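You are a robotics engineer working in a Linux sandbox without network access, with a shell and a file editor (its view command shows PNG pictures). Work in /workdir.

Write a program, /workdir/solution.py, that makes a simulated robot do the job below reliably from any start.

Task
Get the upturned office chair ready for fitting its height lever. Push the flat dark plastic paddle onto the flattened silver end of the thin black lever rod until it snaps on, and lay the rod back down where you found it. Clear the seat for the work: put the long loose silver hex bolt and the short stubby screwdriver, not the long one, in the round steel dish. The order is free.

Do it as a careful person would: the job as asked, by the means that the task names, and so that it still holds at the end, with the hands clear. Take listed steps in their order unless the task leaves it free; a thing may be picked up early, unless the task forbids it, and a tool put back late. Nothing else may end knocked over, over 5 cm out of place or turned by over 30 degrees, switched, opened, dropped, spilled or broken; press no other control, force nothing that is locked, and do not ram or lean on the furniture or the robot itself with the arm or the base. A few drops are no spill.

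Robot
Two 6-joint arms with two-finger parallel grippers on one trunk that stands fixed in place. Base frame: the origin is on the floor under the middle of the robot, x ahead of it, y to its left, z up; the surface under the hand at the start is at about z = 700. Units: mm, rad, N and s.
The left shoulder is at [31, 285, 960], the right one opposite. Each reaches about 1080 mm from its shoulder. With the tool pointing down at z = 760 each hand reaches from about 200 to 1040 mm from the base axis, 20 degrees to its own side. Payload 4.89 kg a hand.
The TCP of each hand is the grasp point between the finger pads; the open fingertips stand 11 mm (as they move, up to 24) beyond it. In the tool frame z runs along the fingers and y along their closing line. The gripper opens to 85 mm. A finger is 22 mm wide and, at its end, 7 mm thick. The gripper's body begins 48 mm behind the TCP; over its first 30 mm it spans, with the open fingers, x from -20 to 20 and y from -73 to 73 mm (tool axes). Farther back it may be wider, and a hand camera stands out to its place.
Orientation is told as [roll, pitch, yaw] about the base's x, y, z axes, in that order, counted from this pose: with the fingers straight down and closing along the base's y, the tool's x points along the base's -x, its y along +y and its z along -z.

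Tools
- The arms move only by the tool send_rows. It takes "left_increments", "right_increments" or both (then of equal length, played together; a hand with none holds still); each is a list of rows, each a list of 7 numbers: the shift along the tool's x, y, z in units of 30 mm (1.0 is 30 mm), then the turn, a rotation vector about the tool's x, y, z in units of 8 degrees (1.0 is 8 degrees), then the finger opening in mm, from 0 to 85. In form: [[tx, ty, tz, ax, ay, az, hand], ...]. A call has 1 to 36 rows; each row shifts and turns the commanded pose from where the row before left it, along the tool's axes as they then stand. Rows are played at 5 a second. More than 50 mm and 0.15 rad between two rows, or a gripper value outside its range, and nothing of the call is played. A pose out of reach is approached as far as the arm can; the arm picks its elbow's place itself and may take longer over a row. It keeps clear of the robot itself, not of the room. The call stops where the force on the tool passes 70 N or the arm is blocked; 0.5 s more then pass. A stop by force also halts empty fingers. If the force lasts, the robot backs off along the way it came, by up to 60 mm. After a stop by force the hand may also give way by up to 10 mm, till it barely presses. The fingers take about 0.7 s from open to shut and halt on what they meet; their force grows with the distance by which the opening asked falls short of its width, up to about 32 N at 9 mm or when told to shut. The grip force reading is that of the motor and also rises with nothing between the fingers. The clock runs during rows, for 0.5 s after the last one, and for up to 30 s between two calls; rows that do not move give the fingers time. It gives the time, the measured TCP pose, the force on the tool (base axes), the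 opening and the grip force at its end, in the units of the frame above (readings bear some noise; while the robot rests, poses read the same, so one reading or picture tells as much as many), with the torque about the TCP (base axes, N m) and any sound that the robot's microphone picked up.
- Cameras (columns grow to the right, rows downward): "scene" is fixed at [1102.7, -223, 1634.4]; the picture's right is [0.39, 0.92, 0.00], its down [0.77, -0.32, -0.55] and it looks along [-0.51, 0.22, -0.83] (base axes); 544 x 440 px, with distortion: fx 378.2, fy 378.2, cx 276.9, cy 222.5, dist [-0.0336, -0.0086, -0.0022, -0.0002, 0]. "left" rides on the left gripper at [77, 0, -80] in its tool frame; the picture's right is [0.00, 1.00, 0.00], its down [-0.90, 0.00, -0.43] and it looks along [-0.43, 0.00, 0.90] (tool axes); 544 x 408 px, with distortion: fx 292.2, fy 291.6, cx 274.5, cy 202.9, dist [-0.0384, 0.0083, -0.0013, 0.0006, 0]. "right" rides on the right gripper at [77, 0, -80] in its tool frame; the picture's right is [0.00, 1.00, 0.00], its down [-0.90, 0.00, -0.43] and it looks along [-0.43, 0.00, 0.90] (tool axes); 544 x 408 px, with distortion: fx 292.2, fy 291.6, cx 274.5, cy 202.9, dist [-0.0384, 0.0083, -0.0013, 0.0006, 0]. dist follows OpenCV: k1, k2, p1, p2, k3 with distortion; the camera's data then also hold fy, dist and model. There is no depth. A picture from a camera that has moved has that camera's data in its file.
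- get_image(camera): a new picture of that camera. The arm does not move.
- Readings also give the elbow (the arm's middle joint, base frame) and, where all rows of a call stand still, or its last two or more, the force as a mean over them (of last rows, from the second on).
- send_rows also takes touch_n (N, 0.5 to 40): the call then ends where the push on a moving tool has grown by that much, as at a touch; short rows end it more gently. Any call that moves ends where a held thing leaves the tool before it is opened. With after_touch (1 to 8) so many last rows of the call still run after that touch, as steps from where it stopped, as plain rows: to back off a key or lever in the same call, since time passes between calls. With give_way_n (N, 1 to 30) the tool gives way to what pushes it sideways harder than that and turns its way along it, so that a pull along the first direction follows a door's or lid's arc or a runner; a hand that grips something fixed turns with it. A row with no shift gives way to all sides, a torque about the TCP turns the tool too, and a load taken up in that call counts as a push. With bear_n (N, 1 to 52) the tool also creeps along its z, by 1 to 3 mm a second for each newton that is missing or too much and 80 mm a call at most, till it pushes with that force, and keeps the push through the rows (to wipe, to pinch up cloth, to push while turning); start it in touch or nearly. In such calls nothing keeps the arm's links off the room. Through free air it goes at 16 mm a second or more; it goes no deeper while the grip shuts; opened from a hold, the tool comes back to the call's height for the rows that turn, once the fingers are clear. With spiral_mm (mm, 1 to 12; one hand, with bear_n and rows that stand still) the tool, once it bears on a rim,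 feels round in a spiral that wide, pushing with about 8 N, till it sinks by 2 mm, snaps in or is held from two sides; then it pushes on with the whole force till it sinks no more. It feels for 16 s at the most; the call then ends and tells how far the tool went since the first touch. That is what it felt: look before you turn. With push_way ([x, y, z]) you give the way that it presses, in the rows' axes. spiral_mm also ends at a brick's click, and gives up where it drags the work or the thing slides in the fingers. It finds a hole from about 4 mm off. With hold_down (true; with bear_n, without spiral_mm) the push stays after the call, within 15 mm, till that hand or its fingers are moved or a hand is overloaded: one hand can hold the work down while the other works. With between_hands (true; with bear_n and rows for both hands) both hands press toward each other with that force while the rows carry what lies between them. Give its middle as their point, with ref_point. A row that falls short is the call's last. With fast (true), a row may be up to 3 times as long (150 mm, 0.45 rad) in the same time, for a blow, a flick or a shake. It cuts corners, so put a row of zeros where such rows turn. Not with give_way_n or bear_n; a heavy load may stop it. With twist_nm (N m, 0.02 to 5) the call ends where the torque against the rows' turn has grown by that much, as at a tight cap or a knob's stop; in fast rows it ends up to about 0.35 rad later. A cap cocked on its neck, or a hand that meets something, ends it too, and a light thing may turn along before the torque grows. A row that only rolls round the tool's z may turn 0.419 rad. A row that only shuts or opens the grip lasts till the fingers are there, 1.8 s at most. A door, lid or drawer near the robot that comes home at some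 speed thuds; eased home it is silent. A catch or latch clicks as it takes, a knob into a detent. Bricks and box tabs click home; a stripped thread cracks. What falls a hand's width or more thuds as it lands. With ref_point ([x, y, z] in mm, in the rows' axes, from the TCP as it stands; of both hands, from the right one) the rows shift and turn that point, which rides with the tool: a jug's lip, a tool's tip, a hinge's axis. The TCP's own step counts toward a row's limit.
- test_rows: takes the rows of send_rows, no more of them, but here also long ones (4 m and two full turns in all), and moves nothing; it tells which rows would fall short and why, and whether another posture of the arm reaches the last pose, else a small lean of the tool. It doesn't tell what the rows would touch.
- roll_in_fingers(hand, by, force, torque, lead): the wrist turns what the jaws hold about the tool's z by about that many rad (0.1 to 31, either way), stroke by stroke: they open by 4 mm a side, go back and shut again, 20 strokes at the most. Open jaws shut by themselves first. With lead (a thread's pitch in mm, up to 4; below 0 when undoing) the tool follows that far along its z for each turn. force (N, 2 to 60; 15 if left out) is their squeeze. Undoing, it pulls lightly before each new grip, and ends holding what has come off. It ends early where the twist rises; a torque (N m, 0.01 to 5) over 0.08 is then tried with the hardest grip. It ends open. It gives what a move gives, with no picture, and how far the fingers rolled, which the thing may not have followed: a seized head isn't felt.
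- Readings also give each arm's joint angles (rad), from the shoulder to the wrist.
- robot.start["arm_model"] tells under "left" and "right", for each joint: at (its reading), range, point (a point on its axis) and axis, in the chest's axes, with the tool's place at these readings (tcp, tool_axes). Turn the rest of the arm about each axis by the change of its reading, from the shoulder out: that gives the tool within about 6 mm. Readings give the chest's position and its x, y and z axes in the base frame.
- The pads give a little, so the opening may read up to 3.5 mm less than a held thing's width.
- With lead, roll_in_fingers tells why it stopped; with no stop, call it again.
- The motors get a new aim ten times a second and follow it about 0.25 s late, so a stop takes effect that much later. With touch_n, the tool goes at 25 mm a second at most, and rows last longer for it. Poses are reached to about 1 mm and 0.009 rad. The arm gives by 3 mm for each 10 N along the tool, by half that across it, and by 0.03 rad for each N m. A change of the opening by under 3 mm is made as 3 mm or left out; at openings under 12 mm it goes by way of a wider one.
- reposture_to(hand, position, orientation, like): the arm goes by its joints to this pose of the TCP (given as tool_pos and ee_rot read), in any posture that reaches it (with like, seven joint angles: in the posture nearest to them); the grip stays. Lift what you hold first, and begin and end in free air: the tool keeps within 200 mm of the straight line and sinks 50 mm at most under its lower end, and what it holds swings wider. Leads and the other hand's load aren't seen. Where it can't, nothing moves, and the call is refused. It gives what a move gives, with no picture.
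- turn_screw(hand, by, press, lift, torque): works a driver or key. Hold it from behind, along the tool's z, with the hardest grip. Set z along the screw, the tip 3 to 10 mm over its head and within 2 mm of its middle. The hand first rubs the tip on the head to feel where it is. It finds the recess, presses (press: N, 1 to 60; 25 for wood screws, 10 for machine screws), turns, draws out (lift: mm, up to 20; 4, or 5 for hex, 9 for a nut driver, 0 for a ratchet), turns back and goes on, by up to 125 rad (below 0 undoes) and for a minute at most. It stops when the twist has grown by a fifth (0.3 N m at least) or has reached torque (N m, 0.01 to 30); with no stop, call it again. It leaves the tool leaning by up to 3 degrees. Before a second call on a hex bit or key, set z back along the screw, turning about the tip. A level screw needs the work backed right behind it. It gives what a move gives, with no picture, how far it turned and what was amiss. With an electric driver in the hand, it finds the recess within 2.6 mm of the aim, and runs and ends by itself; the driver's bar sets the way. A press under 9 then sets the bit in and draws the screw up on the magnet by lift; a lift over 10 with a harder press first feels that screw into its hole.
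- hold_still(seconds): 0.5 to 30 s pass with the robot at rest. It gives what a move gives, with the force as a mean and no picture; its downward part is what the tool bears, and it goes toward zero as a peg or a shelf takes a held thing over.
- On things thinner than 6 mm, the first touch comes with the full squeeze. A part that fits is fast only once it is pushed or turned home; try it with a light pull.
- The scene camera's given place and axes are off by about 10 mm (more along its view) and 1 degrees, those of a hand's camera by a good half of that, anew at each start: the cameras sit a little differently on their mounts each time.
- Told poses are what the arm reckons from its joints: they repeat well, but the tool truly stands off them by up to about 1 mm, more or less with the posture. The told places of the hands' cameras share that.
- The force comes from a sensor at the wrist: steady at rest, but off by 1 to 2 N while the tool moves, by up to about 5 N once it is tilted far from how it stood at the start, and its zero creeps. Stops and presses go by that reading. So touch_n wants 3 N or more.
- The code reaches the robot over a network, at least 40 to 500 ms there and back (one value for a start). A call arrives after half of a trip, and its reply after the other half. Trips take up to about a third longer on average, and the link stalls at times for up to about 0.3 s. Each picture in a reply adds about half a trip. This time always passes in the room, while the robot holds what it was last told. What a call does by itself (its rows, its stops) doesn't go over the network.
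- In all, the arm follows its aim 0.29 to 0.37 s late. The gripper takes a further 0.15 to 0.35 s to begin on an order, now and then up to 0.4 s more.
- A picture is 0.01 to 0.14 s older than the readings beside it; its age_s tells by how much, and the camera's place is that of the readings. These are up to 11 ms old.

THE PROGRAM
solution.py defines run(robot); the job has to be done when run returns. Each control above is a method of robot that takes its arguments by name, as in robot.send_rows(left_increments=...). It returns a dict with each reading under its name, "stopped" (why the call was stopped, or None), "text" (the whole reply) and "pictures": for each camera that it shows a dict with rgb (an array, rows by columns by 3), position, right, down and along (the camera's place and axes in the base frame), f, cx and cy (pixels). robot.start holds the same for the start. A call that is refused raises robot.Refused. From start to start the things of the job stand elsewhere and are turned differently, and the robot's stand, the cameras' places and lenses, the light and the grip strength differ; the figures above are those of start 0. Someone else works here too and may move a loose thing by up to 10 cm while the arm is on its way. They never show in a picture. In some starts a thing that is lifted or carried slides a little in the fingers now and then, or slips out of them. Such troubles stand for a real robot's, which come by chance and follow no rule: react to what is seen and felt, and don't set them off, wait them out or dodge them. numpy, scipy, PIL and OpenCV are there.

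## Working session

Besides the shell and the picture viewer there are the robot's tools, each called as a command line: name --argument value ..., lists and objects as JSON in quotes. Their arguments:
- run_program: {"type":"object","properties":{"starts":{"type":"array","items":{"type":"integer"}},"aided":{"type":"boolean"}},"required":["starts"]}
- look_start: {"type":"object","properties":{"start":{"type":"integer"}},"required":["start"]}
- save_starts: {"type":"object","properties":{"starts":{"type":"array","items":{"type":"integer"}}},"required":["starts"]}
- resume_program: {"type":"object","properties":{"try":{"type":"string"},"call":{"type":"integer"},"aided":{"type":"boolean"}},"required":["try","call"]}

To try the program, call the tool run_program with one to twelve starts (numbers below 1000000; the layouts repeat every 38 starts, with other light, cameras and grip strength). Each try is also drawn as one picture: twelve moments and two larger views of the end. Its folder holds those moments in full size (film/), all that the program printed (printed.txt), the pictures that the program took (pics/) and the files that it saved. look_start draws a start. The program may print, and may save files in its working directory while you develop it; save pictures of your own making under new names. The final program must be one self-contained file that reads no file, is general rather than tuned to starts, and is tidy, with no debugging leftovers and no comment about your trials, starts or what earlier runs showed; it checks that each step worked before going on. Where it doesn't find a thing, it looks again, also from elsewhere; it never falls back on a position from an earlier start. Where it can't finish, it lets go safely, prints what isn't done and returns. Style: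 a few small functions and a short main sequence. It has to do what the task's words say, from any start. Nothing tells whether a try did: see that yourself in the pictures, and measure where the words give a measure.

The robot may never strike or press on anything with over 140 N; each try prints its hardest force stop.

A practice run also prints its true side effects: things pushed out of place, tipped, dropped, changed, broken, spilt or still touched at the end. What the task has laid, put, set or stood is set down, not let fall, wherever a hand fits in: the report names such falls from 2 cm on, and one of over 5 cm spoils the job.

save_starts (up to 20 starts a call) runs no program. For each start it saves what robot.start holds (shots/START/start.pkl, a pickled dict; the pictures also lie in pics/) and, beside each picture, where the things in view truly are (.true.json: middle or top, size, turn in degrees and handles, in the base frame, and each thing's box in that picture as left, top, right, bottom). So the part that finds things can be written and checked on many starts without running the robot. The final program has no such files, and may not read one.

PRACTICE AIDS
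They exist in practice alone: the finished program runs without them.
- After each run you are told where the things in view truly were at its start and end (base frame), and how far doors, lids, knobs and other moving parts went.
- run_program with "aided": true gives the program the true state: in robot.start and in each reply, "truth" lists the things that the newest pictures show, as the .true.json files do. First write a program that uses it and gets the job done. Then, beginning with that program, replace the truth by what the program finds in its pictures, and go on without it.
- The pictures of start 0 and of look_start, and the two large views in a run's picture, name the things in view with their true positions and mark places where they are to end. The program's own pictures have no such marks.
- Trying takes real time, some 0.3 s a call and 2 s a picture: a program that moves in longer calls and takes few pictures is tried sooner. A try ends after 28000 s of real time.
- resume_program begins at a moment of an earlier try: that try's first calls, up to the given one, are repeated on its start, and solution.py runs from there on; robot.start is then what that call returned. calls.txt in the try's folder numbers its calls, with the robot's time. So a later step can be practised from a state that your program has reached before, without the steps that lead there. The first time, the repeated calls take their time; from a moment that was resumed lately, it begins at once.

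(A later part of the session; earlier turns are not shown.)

View /workdir/v/m.png

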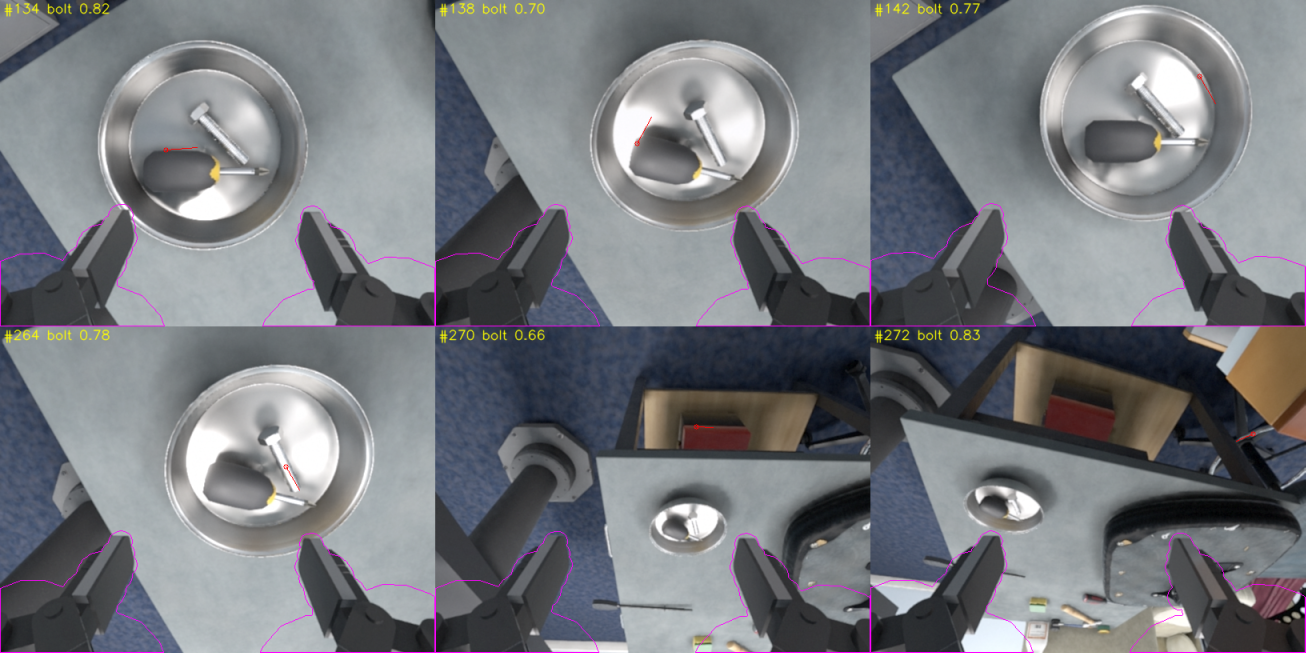

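```bash
cd /workdir; ls; wc -l src/*.py; cat src/a_base.py src/b_view.py
```

```text
dev
pics
runs
shots
solution.py
src
start0
v
  148 src/a_base.py
  210 src/b_view.py
  117 src/c_looks.py
  113 src/d_room.py
  213 src/e_body.py
  104 src/f_find.py
  174 src/g_grasp.py
  353 src/h_task.py
 1432 total
"""Fit the paddle to the height lever and clear the bolt and the stubby screwdriver into the dish.

Lengths are in mm and forces in N. Angles are in degrees, except for the arms' joints.
"""
import contextlib
import functools
import itertools
from collections import Counter, namedtuple

import cv2
import numpy as np
from scipy import ndimage
from scipy.optimize import least_squares
from scipy.spatial.transform import Rotation

HANDS = ('left', 'right')
FOR_THE_DISH = ('bolt', 'stubby')
UP = np.array([0., 0., 1.])
DOWN = np.diag([-1., 1., -1.])      # the tool's axes with the fingers straight down
BENCH = 700.                        # height of the bench top
SEAT = BENCH + 70                   # height of the seat's upturned underside
DISH_FLOOR = BENCH + 14


class Trouble(Exception):
    """A step did not work."""


class Stuck(Trouble):
    """A thing is nowhere to be seen, or cannot be got at."""


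# ---------------------------------------------------------------- geometry

def turn(axis, degrees):
    """Rotation matrices about one base axis."""
    return Rotation.from_rotvec(np.multiply.outer(degrees, np.eye(3)['xyz'.index(axis)]), degrees=True).as_matrix()


def unit(v):
    return v / np.linalg.norm(v, axis=-1, keepdims=True)


def dot(a, b):
    return np.sum(a * b, axis=-1)


def wrap(degrees):
    return (degrees + 180) % 360 - 180


def grid(*choices):
    """Every combination of the choices, as one array for each."""
    return np.array(list(itertools.product(*choices)), float).T


class Place(namedtuple('Place', 'x y z yaw score', defaults=[0.])):
    """Where a thing lies: its middle on the surface that bears it, and its heading."""

    @property
    def point(self):
        return np.array([self.x, self.y, self.z])

    def world(self, points):
        return np.asarray(points, float) @ turn('z', self.yaw).T + self.point

    def local(self, points):
        return (points - self.point) @ turn('z', self.yaw)

    def apart(self, other):
        return float(np.hypot(self.x - other[0], self.y - other[1]))


# ---------------------------------------------------------------- the arms as chains of balls

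def finger_reach(gap):
    """How far the fingertips stand beyond the TCP."""
    return np.sqrt(57.5 ** 2 - (gap / 2 - 5.5) ** 2) - 33


def finger_balls(gap):
    """Balls (x, y, z, radius) in the tool frame that fill the fingers and their linkage."""
    tip, y = finger_reach(gap), gap / 2
    balls = [(x, y + 3.5, tip - back, 3.5) for x in (-7.5, 0, 7.5) for back in (3.5, 11)]
    balls += [(x, y + 6, tip - back, 7) for x in (-5, 5) for back in (21, 32)]
    balls += [(x, y + 18, tip - 49, 15) for x in (-6, 6)]
    balls += [(0, y / 2 + 42, -54, 19), (0, y / 2 + 12, -52, 21), (0, 56, -76, 20)]
    return np.array(balls + [(x, -y, z, r) for x, y, z, r in balls])


PALM_BALLS = np.array([(0, 0, -95, 44), (0, 0, -135, 46), (55, 0, -108, 22), (82, 0, -92, 30)], float)


class Arm:
    """Inverse kinematics of one arm, elbow up.

    A posture is seven numbers: the TCP, the way the fingers point, and the last joint's angle.
    Straight lines between postures never run that joint past its stops.
    """
    UPPER, FORE, OFFSET, WRIST, HAND = 425., 392., 134., 100., 242.

    def __init__(self, name, start):
        model = start['arm_model'][name]
        self.side = 1 if name == 'right' else -1
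        self.base = np.array(start['chest position']) + model['point'][0]
        self.roll_limit = model['range'][6][1] - 0.06

    def solve(self, tcp, along):
        """The links' balls, the tool's x with the last joint at zero, and the elbow's bend (0 if out of reach)."""
        hub = tcp - self.HAND * along
        rel = hub - self.base
        span = np.maximum(np.hypot(rel[:, 0], rel[:, 1]), self.OFFSET + 1)
        bearing = np.arctan2(rel[:, 1], rel[:, 0]) - self.side * np.arcsin(self.OFFSET / span)
        out = np.stack([np.cos(bearing), np.sin(bearing), 0 * bearing], -1)
        inward = self.side * np.cross(UP, out)
        ahead = self.side * unit(np.cross(along, inward))
        wrist = hub - self.WRIST * ahead - self.OFFSET * inward
        far, high = dot(wrist - self.base, out), wrist[:, 2] - self.base[2]
        bend = np.arccos(np.clip((far ** 2 + high ** 2 - self.UPPER ** 2 - self.FORE ** 2)
                                 / (2 * self.UPPER * self.FORE), -1, 1))
        rise = np.arctan2(high, far) + np.arctan2(self.FORE * np.sin(bend), self.UPPER + self.FORE * np.cos(bend))
        elbow = self.base + self.UPPER * (np.cos(rise)[:, None] * out + np.sin(rise)[:, None] * UP)
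        links = [(self.base + 138 * inward, elbow + 138 * inward, 6, 66), (elbow + 70 * inward, elbow, 2, 68),
                 (elbow + 7 * inward, wrist + 7 * inward, 9, 52), (wrist - 13 * inward, wrist + 110 * inward, 4, 51),
                 (hub - 112 * ahead, hub, 4, 51), (hub - 22 * along, hub + 70 * along, 3, 51)]
        balls = [np.c_[a + t * (b - a), np.full(len(a), r)] for a, b, n, r in links for t in np.linspace(0, 1, n)]
        usable = (bend < 2.75) & (np.abs(dot(along, inward)) < 0.9) & (dot(ahead, out) > -0.2)
        return np.stack(balls, 1), -ahead, bend * usable

    def postures(self, tcp, axes):
        """The postures for tool poses."""
        tcp, axes = np.reshape(tcp, (-1, 3)), np.reshape(axes, (-1, 3, 3))
        along = axes[:, :, 2]
        zero = self.solve(tcp, along)[1]
        return np.c_[tcp, along, np.arctan2(dot(np.cross(zero, axes[:, :, 0]), along), dot(zero, axes[:, :, 0]))]

    def unfold(self, postures):
        """The tool's axes, the links' balls and the elbow's bend (0 where the arm cannot stand so)."""
        along, roll = unit(postures[:, 3:6]), postures[:, 6:]
        links, zero, bend = self.solve(postures[:, :3], along)
        x = np.cos(roll) * zero + np.sin(roll) * np.cross(along, zero)
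        return np.stack([x, np.cross(along, x), along], -1), links, bend * (np.abs(roll[:, 0]) < self.roll_limit)


def carried(balls, tcp, axes):
    """Balls given in the tool frame, in the base frame for each tool pose."""
    centres = tcp[:, None] + balls[:, :3] @ np.swapaxes(axes, 1, 2)
    return np.concatenate([centres, np.broadcast_to(balls[:, 3:], centres.shape[:2] + (1,))], -1)


# ---------------------------------------------------------------- pictures

class View:
    """A picture, the camera's true place, and the pixels in which nothing hides the work."""

    def __init__(self, picture, mount=np.zeros(6), blockers=()):
        self.picture, self.blockers = picture, np.reshape(blockers, (-1, 4))
        told = np.array([picture['right'], picture['down'], picture['along']], float)
        self.eye = picture['position'] + mount[:3] @ told
        self.axes = Rotation.from_rotvec(mount[3:6]).as_matrix() @ told
        self.focal = np.array([picture['f'], picture.get('fy', picture['f'])], float)
        self.middle = np.array([picture['cx'], picture['cy']], float)
        self.lens = np.array(picture.get('dist', np.zeros(5)), float)

    def project(self, points):
        seen = (points - self.eye) @ self.axes.T
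        x, y = np.moveaxis(np.clip(seen[..., :2] / np.maximum(seen[..., 2:], 1e-3), -2, 2), -1, 0)
        k1, k2, p1, p2 = self.lens[:4]
        r2 = x * x + y * y
        gain = 1 + k1 * np.minimum(r2, 2) + k2 * np.minimum(r2, 2) ** 2
        bent = [x * gain + 2 * p1 * x * y + p2 * (r2 + 2 * x * x), y * gain + 2 * p2 * x * y + p1 * (r2 + 2 * y * y)]
        return np.stack(bent, -1) * self.focal + self.middle

    def cast(self, pixels, height):
        """Where the pixels' rays meet a level plane."""
        matrix = np.array([[self.focal[0], 0, self.middle[0]], [0, self.focal[1], self.middle[1]], [0, 0, 1]])
        plain = cv2.undistortPoints(np.reshape(pixels, (-1, 1, 2)), matrix, self.lens)[:, 0]
        rays = np.c_[plain, np.ones(len(plain))] @ self.axes
        return self.eye + rays * (height - self.eye[2]) / rays[:, 2:]

    def clear(self):
        """1 at the pixels that no blocker covers."""
        mask = np.ones(self.picture['rgb'].shape[:2], np.float32)
        ring = np.linspace(0, 2 * np.pi, 16, endpoint=False)[:, None]
        for *centre, radius in self.blockers:
            ray = centre - self.eye
            if ray @ self.axes[2] > radius:
                across = unit(np.cross(ray, self.axes[1]))
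                outline = centre + radius * (np.cos(ring) * across + np.sin(ring) * unit(np.cross(ray, across)))
                cv2.fillConvexPoly(mask, np.round(self.project(outline)).astype(np.int32), 0)
        return mask

    def shows(self, points):
        """The share of these points that the picture shows."""
        return cv2.remap(self.clear, self.project(points[None]).astype(np.float32), None, cv2.INTER_NEAREST).mean()

    def footprint(self, point):
        """The width of a pixel at a point."""
        return np.linalg.norm(self.eye - point) / self.focal[0]

    def from_above(self, centre, cells, step):
        """The picture laid on a level plane (rows along y, columns along x): log colours, NaN where unseen."""
        offsets = np.arange(-cells, cells + 1) * step
        x, y = np.meshgrid(centre[0] + offsets, centre[1] + offsets)
        where = self.project(np.stack([x, y, np.full_like(x, centre[2])], -1)).astype(np.float32)
        softness = max(0.5, 0.4 * step / self.footprint(centre))
        rgb = cv2.GaussianBlur(self.picture['rgb'].astype(np.float32), (0, 0), softness)
        colours = np.log(cv2.remap(rgb, where, None, cv2.INTER_LINEAR) + 6)
        colours[cv2.remap(self.clear, where, None, cv2.INTER_LINEAR) < 0.999] = np.nan
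        return colours


def blur(layer, size):
    """A Gaussian blur that leaves out unseen cells."""
    seen = ~np.isnan(layer)
    total = cv2.GaussianBlur(np.where(seen, layer, np.float32(0)), (0, 0), size)
    return np.where(seen, total / (cv2.GaussianBlur(seen.astype(np.float32), (0, 0), size) + 1e-6), layer)


def mean(terms):
    terms = list(terms)
    return sum(terms) / np.float32(len(terms))


def feature_maps(colours, pixel, step):
    """Lightness, tints, fine detail and edges of a plane on which a pixel covers so many cells.

    Edges are given by the cosine and sine of twice their direction, which fade where there is none.
    """
    red, green, blue = np.moveaxis(colours, -1, 0)
    grain = max(1., pixel)
    maps = {'light': (red + green + blue) / 3, 'green': blur(green - (red + 0.5 * blue) / 1.5, 1.5 * grain),
            'yellow': (red + green) / 2 - blue}
    detail = np.abs(maps['light'] - blur(maps['light'], 1.5 / step))
    maps['detail'] = np.log(blur(detail, 2 / step) + 0.003)
    slopes = [np.gradient(layer * (grain / faint)) for layer, faint in
              ((blur(maps['light'], 0.7 * grain), 0.015), (maps['green'], 0.004))]
    squares = [np.nan_to_num(across + 1j * down) ** 2 for down, across in slopes]
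    edges = (sum(squares) / (sum(map(np.abs, squares)) + 1)).astype(np.complex64)
    return {**maps, 'cos': edges.real.copy(), 'sin': edges.imag.copy()}


class Trial:
    """Tries a thing's looks against a view, at one heading and every middle on a grid at once.

    Spots are (along, across, up) from the thing's middle on the surface that bears it.
    """

    def __init__(self, view, centre, radius, reach, step):
        self.view, self.centre, self.step = view, centre, step
        self.inner, self.margin = int(radius / step), int(reach / step) + 4
        self.yaw, self.planes = 0., {}

    def read(self, name, spot):
        along, across, up = spot
        if up not in self.planes:
            colours = self.view.from_above(self.centre + up * UP, self.inner + self.margin, self.step)
            self.planes[up] = feature_maps(colours, self.view.footprint(self.centre) / self.step, self.step)
        offset = complex(along, across) * np.exp(1j * np.radians(self.yaw)) / self.step
        row, column = round(offset.imag) + self.margin, round(offset.real) + self.margin
        return self.planes[up][name][row:row + 2 * self.inner + 1, column:column + 2 * self.inner + 1]

    def contrast(self, name, full, pairs):
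        """From 0 to 1: how fully the first spot of each pair shows more of a feature than all the others."""
        shares = ((self.read(name, more) - functools.reduce(np.maximum, [self.read(name, spot) for spot in less]))
                  / np.float32(full) for more, *less in pairs)
        return mean(np.tanh(np.fmax(share, 0)) for share in shares)

    def edges(self, *lines):
        """Up to 1: how well edges run along these lines of spots."""
        terms = []
        for a, b in itertools.chain(*map(itertools.pairwise, lines)):
            spot = ((a[0] + b[0]) / 2, (a[1] + b[1]) / 2, a[2])
            twice = 2 * (np.arctan2(b[1] - a[1], b[0] - a[0]) + np.radians(self.yaw + 90))
            terms.append(self.read('cos', spot) * float(np.cos(twice)) + self.read('sin', spot) * float(np.sin(twice)))
        return mean(terms)


def search(views, name, centre, radius, step, yaws, allowed=None):
    """The placing of a thing round centre (x, y, height of its support) that the views bear out best."""
    centre, looks = np.asarray(centre, float), LOOKS[name]
    trials = [Trial(view, centre, radius, looks.reach, step) for view in views]
    offsets = np.arange(-trials[0].inner, trials[0].inner + 1) * step
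    x, y = np.meshgrid(centre[0] + offsets, centre[1] + offsets)
    weight = 1 if allowed is None else allowed(np.stack([x, y, np.full_like(x, centre[2])], -1))
    scores = []
    for yaw in yaws:
        for trial in trials:
            trial.yaw = yaw
        scores.append((weight * mean(looks.match(trial) for trial in trials)).astype(np.float32))
    scores = np.array(scores)
    top = scores.max()
    hills = ndimage.label(scores > top - 0.02, np.ones((3, 3, 3)))[0]
    hill = np.nonzero(hills == hills.flat[scores.argmax()])
    middle = np.average([x[hill[1:]], y[hill[1:]], np.asarray(yaws)[hill[0]]], 1, scores[hill] - top + 0.021)
    return Place(*middle[:2], centre[2], wrap(middle[2]), float(top))


def locate(views, name, centre, radius, allowed=None):
    """Search coarsely at all headings, then finely round the best placing."""
    step, stride = LOOKS[name].step, LOOKS[name].stride
    found = search(views, name, centre, radius, step, np.arange(0, 360, stride), allowed)
    for share, flips in ((1 / 2, (0, 180)), (1 / 5, (0,))):
        yaws = [0] if stride == 360 else np.add.outer(flips, np.linspace(-2, 2, 9) * stride * share).ravel() + found.yaw
        found = search(views, name, found.point, 8 * step * share, step * share, yaws, allowed)
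    return found


# ---------------------------------------------------------------- the hand cameras' mounts

def bench_grain(view, centre, cells):
    """The bench top's fine mottle from above at 1 mm a cell, and where it is bare."""
    level = view.from_above(centre, cells, 1.).mean(-1)
    grain = np.nan_to_num(blur(level, 1.2) - blur(level, 6), nan=1)
    bare = cv2.erode((np.abs(grain) < 0.06).astype(np.uint8), np.ones((9, 9)))
    return grain * bare, bare


def matching_spots(first, second, slack, half=24):
    """Pairs of cells at which two maps of the bench show the same patch."""
    pairs = []
    spots = range(half + slack, len(first[0]) - half - slack, half)
    for row, column in itertools.product(spots, spots):
        patch = np.s_[row - half:row + half + 1, column - half:column + half + 1]
        if min(first[1][patch].mean(), second[1][patch].mean()) < 0.95:
            continue
        wide = half + slack
        fit = cv2.matchTemplate(second[0][row - wide:row + wide + 1, column - wide:column + wide + 1],
                                first[0][patch], cv2.TM_CCOEFF_NORMED)
        _, likeness, _, (u, v) = cv2.minMaxLoc(fit)
        if likeness > 0.35 and 0 < min(u, v) and max(u, v) < 2 * slack:
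            fine = [(a - c) / (2 * (a - 2 * b + c) - 1e-9) for a, b, c in (fit[v, u - 1:u + 2], fit[v - 1:v + 2, u])]
            pairs.append([(column, row), (column + u - slack + fine[0], row + v - slack + fine[1])])
    return np.reshape(pairs, (-1, 2, 2))


def fit_mount(pictures, centre, cells=230):
    """The shift and turn of a hand camera that make its views of the bench agree, and how many spots bear it out."""
    mount, spread = np.zeros(6), np.array([6, 6, 6, 0.012, 0.012, 0.012])
    for slack in (24, 6):
        views = [View(picture, mount) for picture in pictures]
        grains = [bench_grain(view, centre, cells) for view in views]
        ties = []
        for i, j in itertools.combinations(range(len(views)), 2):
            pairs = matching_spots(grains[i], grains[j], slack) + centre[:2] - cells
            if len(pairs):
                points = np.concatenate([pairs, np.full((len(pairs), 2, 1), BENCH)], -1)
                ties.append((i, j, views[i].project(points[:, 0]), views[j].project(points[:, 1])))

        def misfit(mount):
            views = [View(picture, mount) for picture in pictures]
            gaps = [(views[i].cast(a, BENCH) - views[j].cast(b, BENCH))[:, :2].ravel() for i, j, a, b in ties]
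            return np.concatenate(gaps + [mount / spread])

        solution = least_squares(misfit, mount, loss='cauchy', f_scale=1., x_scale=spread)
        mount = solution.x
    return mount, int(np.sum(np.abs(solution.fun[:-6]).reshape(-1, 2).max(1, initial=0) < 1))
```

```bash
cd /workdir; cat src/c_looks.py src/d_room.py
```

```text
# ---------------------------------------------------------------- what the things look like

SEAT_MIDDLE = np.array([-30., 23.])     # from the column, in the chair's axes, like the outline of the seat's cover
COVER = np.array([(-40, -222), (20, -216), (80, -199), (128, -181), (149, -157), (161, -100), (162, -10), (161, 92),
                  (152, 188), (140, 230), (92, 259), (20, 267), (-70, 266), (-148, 248), (-220, 182), (-221, 110),
                  (-218, 20), (-215, -70), (-209, -136), (-193, -181), (-154, -209), (-100, -221)])
SIDES = (-1, 1)
FITTED = -134.                          # the paddle's middle from the rod's, once it is on


def line(a, b, up, count):
    return [(*spot, up) for spot in np.linspace(a, b, count + 1)]


def circle(radius, up, count):
    return [(radius * np.cos(angle), radius * np.sin(angle), up) for angle in np.linspace(0, 2 * np.pi, count + 1)]


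def seat_outline(scale, up):
    return [(*spot, up) for spot in SEAT_MIDDLE + scale * (COVER - SEAT_MIDDLE)]


def chair_match(trial):
    """A grey cover inside a black rim, paler bench round it, and a black plate with four screws on it."""
    cover = zip(seat_outline(0.97, 0), seat_outline(1.025, 0))
    bench = zip(seat_outline(1.2, -70), seat_outline(1.05, -35))
    plate = [((way * 70, v, 0), (way * 46, v, 0)) for way in SIDES for v in (-40, 0, 40)]
    plate += [((u, 5 + way * 122, 0), (u, 5 + way * 109, 0)) for way in SIDES for u in (-50, -20, 20, 50)]
    corners = [(ahead * 76, 5 + way * 100, way) for ahead in SIDES for way in SIDES]
    screws = [((u, v, 4), (u, v + way * 11, 4), (u * 1.12, v, 4), (u * 0.85, v, 4)) for u, v, way in corners]
    return (0.35 * trial.contrast('light', 0.4, cover) + 0.25 * trial.contrast('light', 1, bench)
            + 0.25 * trial.contrast('light', 0.4, plate) + 0.15 * trial.contrast('light', 0.8, screws))


def dish_match(trial):
    """A round rim over a round floor, less green than the bench."""
    bench = zip(circle(92, 41, 16), circle(60, 41, 16))
    return (0.65 * trial.edges(circle(74.5, 41, 40)) + 0.2 * trial.edges(circle(63.5, 12, 24))
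            + 0.15 * trial.contrast('green', 0.03, bench))


def steel(trial, pairs):
    """Bare steel shows as bright, except in the steel dish, where it shows by its fine detail."""
    return trial.contrast(*(('detail', 0.5) if trial.centre[2] == DISH_FLOOR else ('light', 0.5)), pairs)


def bolt_match(trial):
    """A steel bar of the right length, with a wider head."""
    bar = [((u, 0, up), (u, -11, up), (u, 11, up)) for u, up in zip(range(-14, 27, 6), [8] * 3 + [5] * 4)]
    ends = [((25, 0, 5), (35, 0, 5)), ((-26, 0, 8), (-37, 0, 8))]
    head = [((-25, way * 6, 10), (25, way * 8.5, 5)) for way in SIDES]
    sides = [line((-19, way * 4.5), (28, way * 4.5), 7, 6) for way in SIDES]
    faces = [line((-29, -9), (-29, 9), 10, 3), line((29, -3), (29, 3), 5, 1)]
    faces += [line((-21.5, way * 6), (-21.5, way * 9), 10, 1) for way in SIDES]
    return (0.4 * steel(trial, bar) + 0.15 * steel(trial, ends) + 0.13 * steel(trial, head)
            + 0.2 * trial.edges(*sides) + 0.12 * trial.edges(*faces))


def stubby_match(trial):
    """A yellow collar between a fat dark handle and a short steel shaft."""
    collar = [((8, v, 14), (-10, v, 14), (24, v, 14)) for v in (-5, 0, 5)]
    shaft = [((u, 0, 14), (u, -8, 14), (u, 8, 14)) for u in (18, 23, 28, 33)]
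    handle = [line((-39, way * 16), (-5, way * 15), 16, 5) for way in SIDES]
    return 0.4 * trial.contrast('yellow', 0.4, collar) + 0.35 * steel(trial, shaft) + 0.25 * trial.edges(*handle)


def shank_match(trial):
    """A thin dark bar with a collar."""
    spots = [(u, 4 * round(2 + u / 100)) for u in range(-85, 135, 12)]
    bar = [((u, way * 9, up), (u, way * 2.5, up)) for u, up in spots for way in SIDES]
    sides = [line((u - 1, way * 4), (u + 1, way * 4), up, 1) for u, up in spots[::2] for way in SIDES]
    collar = [((52 + ahead * 9, way * 7.5, 12), (52, way * 7.5, 12)) for way in SIDES for ahead in SIDES]
    end = [((142, way * 1.5, 12), (133, way * 1.5, 12)) for way in SIDES]
    return (0.4 * trial.contrast('light', 0.4, bar) + 0.24 * trial.edges(*sides)
            + 0.24 * trial.contrast('light', 0.4, collar) + 0.12 * trial.contrast('light', 0.3, end))


def rod_match(trial):
    """The shank, sloping down to a pale blade."""
    blade = [((u, 0, 4), (u + 36, way * 3, 4)) for u in (-120, -112, -104) for way in SIDES]
    return 0.85 * shank_match(trial) + 0.15 * trial.contrast('light', 0.5, blade)


def paddle_outline(middle, up):
    lines = [line((38.5, -12), (38.5, 12), up, 3), line((-38.5, -12), (-38.5, 12), up, 3)]
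    for way in SIDES:
        lines += [line((-26, way * 23), (8, way * 23), up, 4), line((10, way * 23), (38, way * 13), up, 4),
                  line((-37, way * 16), (-31, way * 22), up, 1)]
    return [np.add(spots, (middle, 0, 0)) for spots in lines]


def paddle_match(trial):
    """An outline that tapers to the socket, a little less green than the bench, and of no strong colour."""
    rim = [((u, way * (v + 8), 14), (u, way * (v - 5), 14)) for way in SIDES
           for u, v in ((-25, 23), (-10, 23), (5, 23), (20, 19), (32, 15))]
    rim += [((way * 47, v, 14), (way * 33, v, 14)) for way in SIDES for v in (-7, 7)]
    colour = 0.5 * trial.contrast('green', 0.6, rim) + trial.contrast('yellow', 0.5, rim + [pair[::-1] for pair in rim])
    return 0.65 * trial.edges(*paddle_outline(0, 14)) + 0.35 * trial.contrast('green', 0.04, rim) - colour


def lever_match(trial):
    """The shank with the paddle over its blade."""
    return 0.5 * shank_match(trial) + 0.5 * trial.edges(*paddle_outline(FITTED, 12))


Looks = namedtuple('Looks', 'match reach step stride sure distance slants')
Looks.__doc__ = """How to find a thing: its score, how far its spots lie from its middle, the coarse search's steps
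in place and heading, the score that proves it, and the distance and slants from which it shows best."""
LOOKS = {'chair': Looks(chair_match, 380, 8., 5, 0.3, 300, [0]),
         'dish': Looks(dish_match, 95, 3., 360, 0.5, 280, [10]),
         'bolt': Looks(bolt_match, 40, 2., 9, 0.68, 190, [25, 0]),
         'stubby': Looks(stubby_match, 45, 2., 9, 0.7, 190, [0]),
         'rod': Looks(rod_match, 145, 3., 3, 0.66, 310, [0]),
         'paddle': Looks(paddle_match, 50, 2., 9, 0.58, 190, [25]),
         'lever': Looks(lever_match, 175, 3., 3, 0.64, 380, [0])}


# ---------------------------------------------------------------- the room's obstacles

def row_of_balls(first, last, height, radius, across=0.):
    count = int((last - first) / radius / 1.3) + 2
    return [(x, across, height, radius) for x in np.linspace(first, last, count)]


SHAPES = {name: np.array(balls, float) for name, balls in {
    'bolt': row_of_balls(-16, 24, 6, 5) + [(-24, 0, 9, 9)],
    'stubby': row_of_balls(-33, -3, 16, 15) + row_of_balls(12, 43, 16, 5),
    'rod': row_of_balls(-130, 132, 8, 4.5) + [(52, 0, 10, 9.5)],
    'paddle': [ball for across in (-16, 0, 16) for ball in row_of_balls(-32, 32 - abs(across), 7, 6.5, across)],
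}.items()}
SHAPES['lever'] = np.r_[SHAPES['rod'], SHAPES['paddle'] + [FITTED, 0, 0, 0]]


def placed(balls, place):
    return np.c_[place.world(balls[:, :3]), balls[:, 3]]


def corner(a, b):
    """The distance from a solid, given how far a point is outside it in two square directions."""
    return np.hypot(np.maximum(a, 0), np.maximum(b, 0)) + np.minimum(np.maximum(a, b), 0)


def off_seat(chair, points):
    """How far outside the seat's outline points are, seen from above."""
    u, v = np.moveaxis(np.abs(chair.local(points)[..., :2] - SEAT_MIDDLE), -1, 0)
    return corner(u - 105, v - 162) - 100


def off_mechanism(chair, points):
    """The distance from the tilt mechanism, its knob and the gas lift."""
    u, v, z = np.moveaxis(chair.local(points), -1, 0)
    return np.minimum.reduce([
        corner(corner(np.abs(u) - 89, np.abs(np.abs(v - 5) - 100) - 15), z - 7),
        corner(corner(np.abs(u) - 56, np.abs(v - 5) - 100), z - 14),
        corner(corner(np.abs(u) - 48, np.abs(v + 8) - 66), z - 46),
        corner(np.hypot(u, v - 85) - 33, z - 130),
        np.hypot(u, v) - np.where(z < 190, 17, 28)])


def off_chair(chair, points, give):
    """The distance from the chair. Its five legs can swing round, so they count as a solid cone."""
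    radius, z = np.hypot(points[..., 0] - chair.x, points[..., 1] - chair.y), points[..., 2] - chair.z
    legs = corner(radius - 325, np.maximum(0.97 * (340 + 0.245 * np.minimum(radius, 300) - z), z - 505))
    return np.minimum.reduce([corner(off_seat(chair, points), z + give), off_mechanism(chair, points), legs])


def off_dish(dish, points):
    """The distance from the dish's flaring wall."""
    radius, z = np.hypot(points[..., 0] - dish.x, points[..., 1] - dish.y), points[..., 2] - dish.z
    share = np.clip((z - 14) / 26, 0, 1)
    return np.hypot(radius - 65 - 8 * share, z - 14 - 26 * share) - 3


def off_trunk(points):
    return corner(points[..., 0] - 160, points[..., 2] - 810)


def between(balls, others):
    """For each row of balls, the least gap to the other balls."""
    a, b = balls[..., :3], others[..., :3]
    squares = dot(a, a)[..., None] - 2 * a @ np.swapaxes(b, -1, -2) + dot(b, b)[..., None, :]
    return (np.sqrt(np.maximum(squares, 0)) - balls[..., 3:] - others[..., None, :, 3]).min((-1, -2))


class Room:
    """Where the chair and the loose things were last seen."""

    def __init__(self):
        self.chair, self.things = None, {}

    def clearance(self, balls, floor=BENCH, give=0., ignore=None):
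        """For each row of balls, the least gap to anything known; bench and seat count as lower by give."""
        points = balls[..., :3]
        distances = [points[..., 2] - floor + give, off_trunk(points)]
        if self.chair:
            distances.append(off_chair(self.chair, points, give))
        if 'dish' in self.things:
            distances.append(off_dish(self.things['dish'], points))
        gaps = [(np.minimum.reduce(distances) - balls[..., 3]).min(-1)]
        gaps += [between(balls, placed(SHAPES[name], place)) for name, place in self.things.items()
                 if name in SHAPES and name != ignore]
        return np.minimum.reduce(gaps)

    def levels(self, points):
        """The height of the surface under each point."""
        from_dish = np.linalg.norm(points[..., :2] - self.things.get('dish', (np.inf, np.inf))[:2], axis=-1)
        return np.where(off_seat(self.chair, points) < 0, SEAT, np.where(from_dish < 70, DISH_FLOOR, BENCH))

    def may_bear(self, name, points):
        """Whether a thing's middle could rest at these points."""
        if name == 'dish':
            return off_seat(self.chair, points) > 0
        free = (self.levels(points) == points[..., 2]) & (off_mechanism(self.chair, points + 8 * UP) > 3)
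        for key, place in self.things.items():
            if key == 'dish':
                free &= off_dish(place, points + 8 * UP) > 7
            elif key != name and name in FOR_THE_DISH:
                free &= between(np.insert(points, 3, 0, -1)[..., None, :], placed(SHAPES[key], place)) > 5
        return free

    def screens(self):
        """Balls that fill the upright parts of the chair, which hide what lies behind them."""
        if not self.chair:
            return np.zeros((0, 4))
        balls = [(0, 0, z, 20 if z < 200 else 30) for z in range(50, 420, 20)]
        balls += [(0, 85, z, 33) for z in range(20, 110, 20)]
        balls += [(u, v, 20, 30) for u in (-18, 18) for v in range(-66, 50, 22)]
        return placed(np.array(balls, float), self.chair)
```

```bash
cd /workdir; cat src/e_body.py src/f_find.py
```

```text
# ---------------------------------------------------------------- moving the hands

CAMERA = np.array([77., 0., -80.])      # in the tool frame
NO_LOAD = np.zeros((0, 4))
STRETCHED = 0.3                         # the least bend of an elbow
EMPTY = 1.5                             # fingers closer than this hold nothing
CLUTTER = BENCH + 35                    # small things on the bench stay below this height


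def other(hand):
    return HANDS[hand == 'left']


def tool_axes(yaw, lean=0.):
    """Fingers down, then leaning away from the camera's side; at no yaw the camera is toward the robot."""
    return turn('z', yaw) @ turn('y', -np.asarray(lean, float)) @ DOWN


def effort(a, b):
    """How many rows of a move lie between postures."""
    change = np.abs(b - a)
    return np.maximum(np.linalg.norm(change[..., :3], axis=-1) / 32,
                      (np.linalg.norm(change[..., 3:6], axis=-1) * 1.2 + change[..., 6]) / 0.12)


def spread_along(corners, density=1.):
    """Postures at even steps along straight lines, without the first."""
    return np.concatenate([np.linspace(a, b, int(effort(a, b) * density) + 2)[1:]
                           for a, b in zip(corners, corners[1:])])


class Body:
    """The robot, with what it holds and what it knows of the room."""

    def __init__(self, robot):
        self.robot, self.now, self.room = robot, robot.start, Room()
        self.arms = {hand: Arm(hand, robot.start) for hand in HANDS}
        self.aim = {hand: self.pose(hand) for hand in HANDS}
        self.opening = {hand: 85. for hand in HANDS}
        self.held = {hand: None for hand in HANDS}      # the grasp on what each hand holds
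        self.refuge = {}                                # where each hand lays its load down after a mishap
        self.found = {}                                 # where things were first picked up
        self.misses = Counter()                         # grasps that failed, by thing
        self.laid = set()                               # the things that were set down, not dropped
        self.mount = {hand: np.zeros(6) for hand in HANDS}
        self.random = np.random.default_rng(0)

    def pose(self, hand):
        axes = Rotation.from_euler('xyz', self.now[hand + '_ee_rot']).as_matrix() @ DOWN
        return np.array(self.now[hand + '_tool_pos'], float), axes

    def posture(self, hand):
        return self.arms[hand].postures(*self.pose(hand))[0]

    def gap(self, hand):
        return self.now[hand + '_finger_gap']

    def bears(self, hand):
        return bool(self.held[hand]) and self.gap(hand) > EMPTY

    def balls(self, hand, postures, gap=None, load=None):
        """The links' balls, the balls of the palm, the fingers and their load, and the elbow's bend."""
        axes, links, bend = self.arms[hand].unfold(postures)
        fingers = finger_balls(self.gap(hand) if gap is None else gap)
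        if load is None:
            load = self.held[hand].load if self.held[hand] else NO_LOAD
        own = np.concatenate([PALM_BALLS, fingers, load])
        return links, carried(own, postures[:, :3], axes), bend

    def clearance(self, hand, postures, gap=None, load=None, alone=False, floor=BENCH, **fingers):
        """How much room the arm has in each posture; below zero where it would touch or cannot reach."""
        links, own, bend = self.balls(hand, postures, gap, load)
        palm, rest = np.split(own, [len(PALM_BALLS)], 1)
        gaps = [self.room.clearance(links[:, 6:], floor) - 4, self.room.clearance(palm, floor) - 4,
                self.room.clearance(rest, floor, **fingers), between(own, links[:, :15]) - 10,
                np.where(bend > STRETCHED, 1000., -1000.)]
        if not alone:
            neighbour = np.concatenate(self.balls(other(hand), self.posture(other(hand))[None])[:2], 1)[0]
            gaps.append(between(np.concatenate([links, own], 1), neighbour) - 15)
        return np.minimum.reduce(gaps)

    def call(self, tool, **arguments):
        try:
            self.now = getattr(self.robot, tool)(**arguments)
        except self.robot.Refused as refusal:
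            self.aim = {hand: self.pose(hand) for hand in HANDS}
            raise Trouble(f'the robot refused a call: {refusal}') from refusal
        for hand in HANDS:
            if np.linalg.norm(self.aim[hand][0] - self.pose(hand)[0]) > 2.5:
                self.aim[hand] = self.pose(hand)
        return self.now

    def rows(self, hand, tcps, axes, step=45.):
        """Rows that lead the tool through these poses, each with the pose at which it ends."""
        rows, (before, stance) = [], self.aim[hand]
        for tcp, frame in zip(tcps, axes):
            spin = Rotation.from_matrix(stance.T @ frame).as_rotvec()
            count = int(max(np.linalg.norm(tcp - before) / step, np.linalg.norm(spin) / 0.14)) + 1
            shift, small_turn = (tcp - before) / count, Rotation.from_rotvec(spin / count).as_matrix()
            for _ in range(count):
                row = np.r_[shift @ stance / 30, np.degrees(spin / count) / 8, self.opening[hand]]
                before, stance = before + shift, stance @ small_turn
                rows.append((row.tolist(), (before, stance)))
        return rows

    def play(self, hand, tcps, axes, step=45., **options):
        """Send the tool through these poses; tell why it stopped, if it did."""
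        rows = self.rows(hand, tcps, axes, step)
        for first in range(0, len(rows), 36):
            batch, poses = zip(*rows[first:first + 36])
            self.aim[hand] = poses[-1]
            reply = self.call('send_rows', **{hand + '_increments': list(batch)}, **options)
            if reply['stopped'] or 'out of reach' in reply['text']:
                self.aim[hand] = self.pose(hand)
                return reply['stopped'] or 'out of reach'
        return None

    def slide(self, hand, tcp, axes=None, step=15., **options):
        """Move the tool in a straight line; tell why it stopped, if it did."""
        return self.play(hand, [tcp], [self.aim[hand][1] if axes is None else axes], step, **options)

    def set_fingers(self, hand, opening):
        self.opening[hand] = float(opening)
        self.play(hand, *([part] * 3 for part in self.aim[hand]))

    def route(self, hand, goal):
        """The corners of a clear way to a posture, or None."""
        start = self.posture(hand)
        own = self.balls(hand, np.array([start, goal]))[1]
        needed = min(12, *self.clearance(hand, np.array([start, goal])) - 2)
        floor = min(CLUTTER, np.min(own[..., 2] - own[..., 3]) - needed - 8)

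        def is_clear(corners):
            return all(self.clearance(hand, spread_along(corners, density), floor=floor).min() >= max(needed, -30)
                       for density in (0.25, 1.5))

        if is_clear([start, goal]):
            return [start, goal]
        for boldness in (1, 1.5, 2):
            shares = np.sort(self.random.uniform(-0.3, 1.3, (600, 2, 1)), 1).clip(0, 1)
            aside = self.random.uniform([-260, -200, -60, -.5, -.5, 0, -.6], [60, 200, 200, .5, .5, 0, .6], (600, 2, 7))
            aside[:300, 1] = aside[:300, 0]
            vias = start + shares * (goal - start) + self.random.uniform(0.1, boldness, (600, 1, 1)) * aside
            vias = vias[self.clearance(hand, vias.reshape(-1, 7), floor=floor).reshape(-1, 2).min(1) > needed]
            lengths = effort(start, vias[:, 0]) + effort(vias[:, 0], vias[:, 1]) + effort(vias[:, 1], goal)
            for pair in vias[np.argsort(lengths)[:120]]:
                if is_clear([start, *pair, goal]):
                    return [start, *pair, goal]
        return None

    def go(self, hand, goal, corners=None):
        """Take the hand to a posture by a clear way."""
        corners = corners or self.route(hand, goal)
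        if corners is None:
            raise Trouble(f'no clear way for the {hand} hand')
        path = spread_along(corners, 1.6 if self.held[hand] else 1)
        stopped = self.play(hand, path[:, :3], self.arms[hand].unfold(path)[0])
        if stopped or np.linalg.norm(self.pose(hand)[0] - goal[:3]) > 8:
            raise Trouble(f'the {hand} hand did not arrive: {stopped}')

    def park(self, hand):
        """Draw the hand back to its own side, high above the bench."""
        arm = self.arms[hand]
        goal = arm.postures(arm.base + [320, -40 * arm.side, 220], DOWN)[0]
        if effort(self.posture(hand), goal) > 1:
            self.go(hand, goal)

    def look(self, camera):
        """A new picture, with the robot's own parts and the chair's uprights masked out."""
        picture = self.robot.get_image(camera=camera)['pictures'][camera]
        blockers = [self.room.screens()]
        for hand in HANDS:
            links, own, _ = self.balls(hand, self.posture(hand)[None])
            blockers += [links[0], own[0] + [0, 0, 0, 2]]
        return View(picture, self.mount.get(camera, np.zeros(6)), np.concatenate(blockers))

    def viewpoints(self, hand, target, distance, slant=0., bearing=None):
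        """Postures that show the target from about this distance, slant and bearing, with their costs."""
        yaws, slants, ranges = grid(range(-180, 180, 15), range(-60, 61, 10), (distance, 0.8 * distance))
        axes = tool_axes(yaws, slants - 18)
        sight = tool_axes(yaws, slants)[:, :, 2]
        postures = self.arms[hand].postures(target - ranges[:, None] * sight - axes @ CAMERA, axes)
        costs = np.abs(np.abs(slants) - slant) + 0.2 * (distance - ranges) + 0.4 * effort(self.posture(hand), postures)
        if bearing is not None:
            costs += 0.5 * np.abs(wrap(yaws - bearing))
        clear = self.clearance(hand, postures, floor=CLUTTER, alone=True) > 15
        if self.room.chair:
            rays = target - np.linspace(30, distance, 12)[:, None, None] * sight
            costs += 40 * (off_mechanism(self.room.chair, rays).min(0) < 15)
        return postures[clear], costs[clear]

    def look_at(self, target, distance, hands=HANDS, **wishes):
        """Take a picture of a spot with the hand that gets the best view of it; None if neither can."""
        options = [(cost, hand, posture) for hand in hands
                   for posture, cost in zip(*self.viewpoints(hand, np.asarray(target, float), distance, **wishes))]
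        for _, hand, posture in sorted(options, key=lambda option: option[0])[:6]:
            if self.reach(hand, posture):
                return self.look(hand)
        return None

    def reach(self, hand, goal):
        """Go to a posture, having parked the other hand unless it holds something; False if no way leads there."""
        if not self.held[other(hand)]:
            self.park(other(hand))
        corners = self.route(hand, goal) if self.clearance(hand, goal[None])[0] > 0 else None
        if corners:
            self.go(hand, goal, corners)
        return bool(corners)

    def reach_pose(self, hand, tcp, axes):
        return self.reach(hand, self.arms[hand].postures(tcp, axes)[0])


# ---------------------------------------------------------------- finding things

def find_chair(body):
    """Draw both hands back and look ahead for the chair, whose legs reach out over the bench."""
    views = []
    for height, yaw in ((1150, 10), (1250, -10)):
        for hand, arm in body.arms.items():
            body.go(hand, arm.postures([430, -230 * arm.side, height], tool_axes(yaw * arm.side, 35))[0])
        views += [body.look(hand) for hand in HANDS]
        chair = locate(views, 'chair', [1000, 0, SEAT], 500)
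        if chair.score > LOOKS['chair'].sure:
            body.room.chair = chair
            return
    raise Trouble('the chair is not to be seen')


def calibrate(body, hand):
    """Learn how a hand's camera sits on its mount, from views of the bench before the chair."""
    chair = body.room.chair
    way = unit((body.arms[hand].base - chair.point) * [1, 1, 0])
    ahead = np.degrees(np.arctan2(-way[1], -way[0]))
    for aside in (0, -160, 160):
        spot = np.r_[chair.point[:2], BENCH] + 500 * way + aside * body.arms[hand].side * np.cross(UP, way)
        views = [body.look_at(spot, distance, [hand], slant=slant, bearing=ahead + yaw)
                 for distance, slant, yaw in ((420, 10, 0), (260, 20, -60), (260, 20, 60), (230, 40, 0))]
        body.mount[hand], spots = fit_mount([view.picture for view in views if view], spot)
        if spots > 100:
            return
    raise Trouble(f'the {hand} camera shows too little of the bench')


def sight(room, views, name, centre, radius):
    """The likeliest place of a thing within a radius of a spot, on the surface at that spot's height."""
    return locate(views, name, centre, radius, functools.partial(room.may_bear, name))


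def note(room, view, name, centre, radius):
    """Note where a wide view seems to show a thing whose place is not known."""
    if name not in room.things and (place := sight(room, [view], name, centre, radius)).score > LOOKS[name].sure:
        room.things[name] = place


def survey(body):
    """Find the chair, set up the cameras and take stock of the seat."""
    find_chair(body)
    for hand in HANDS:
        calibrate(body, hand)
    views = [view for spot in seat_spots(body.room.chair)[:2] if (view := body.look_at(spot, 300))]
    if views:
        body.room.chair = locate(views, 'chair', body.room.chair.point, 40)
    for view, name in itertools.product(views, FOR_THE_DISH):
        note(body.room, view, name, body.room.chair.world([*SEAT_MIDDLE, 0]), 280)


def seat_spots(chair):
    """The seat's quarters, the nearer ones first."""
    spots = chair.world([(*(SEAT_MIDDLE + (ahead * 80, way * 120)), 0) for ahead in SIDES for way in SIDES])
    return sorted(spots, key=lambda spot: (spot - chair.point) @ unit(chair.point * [1, 1, 0]))


def search_spots(room, name):
    """Where to look for a thing, the likeliest spots first."""
    bench = [np.array([x, y, BENCH]) for x in (550, 750, 380) for y in (-130, 230, -380, 450)]
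    spots = [spot for spot in bench if off_seat(room.chair, spot) > 40]
    if name in FOR_THE_DISH:
        spots = seat_spots(room.chair) + spots
    if last := room.things.get(name):
        spots = [np.array([last.x, last.y, level]) for level in {last.z, BENCH} - {DISH_FLOOR}] + spots
    if name in FOR_THE_DISH and 'dish' in room.things:
        spots.append(np.array([*room.things['dish'][:2], DISH_FLOOR]))
    near = last or (name == 'paddle' and room.things.get('rod'))
    return sorted(spots, key=lambda spot: near.apart(spot) if near else 0)


def look_closely(body, name):
    """Look closely at a thing's noted place until two looks in a row agree on where it is; else forget the place."""
    looks, guess = LOOKS[name], body.room.things.pop(name)
    for more in (0, 15, 0, 15):
        views = [view for slant in looks.slants
                 if (view := body.look_at(guess.point, looks.distance, slant=slant + more))]
        place = sight(body.room, views, name, guess.point, 130) if views else guess._replace(score=0)
        if place.score > looks.sure and place.apart(guess) < 8:
            body.room.things[name] = place
            return place
        if place.score < 0.8 * looks.sure:
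            return None
        guess = place
    return None


def find(body, name):
    """Where a thing lies now. Looks where it was last seen, then everywhere, then again from other angles."""
    spots = search_spots(body.room, name)
    if name in body.room.things and (place := look_closely(body, name)):
        return place
    for slant, spot in itertools.product((15, 35), spots):
        if view := body.look_at(spot, {BENCH: 400, SEAT: 300, DISH_FLOOR: 220}[spot[2]], slant=slant):
            for wanted in dict.fromkeys(['dish', name] if spot[2] == BENCH else [name]):
                note(body.room, view, wanted, spot, 260)
        if name in body.room.things and (place := look_closely(body, name)):
            return place
    raise Stuck(f'the {name} is not to be seen')
```

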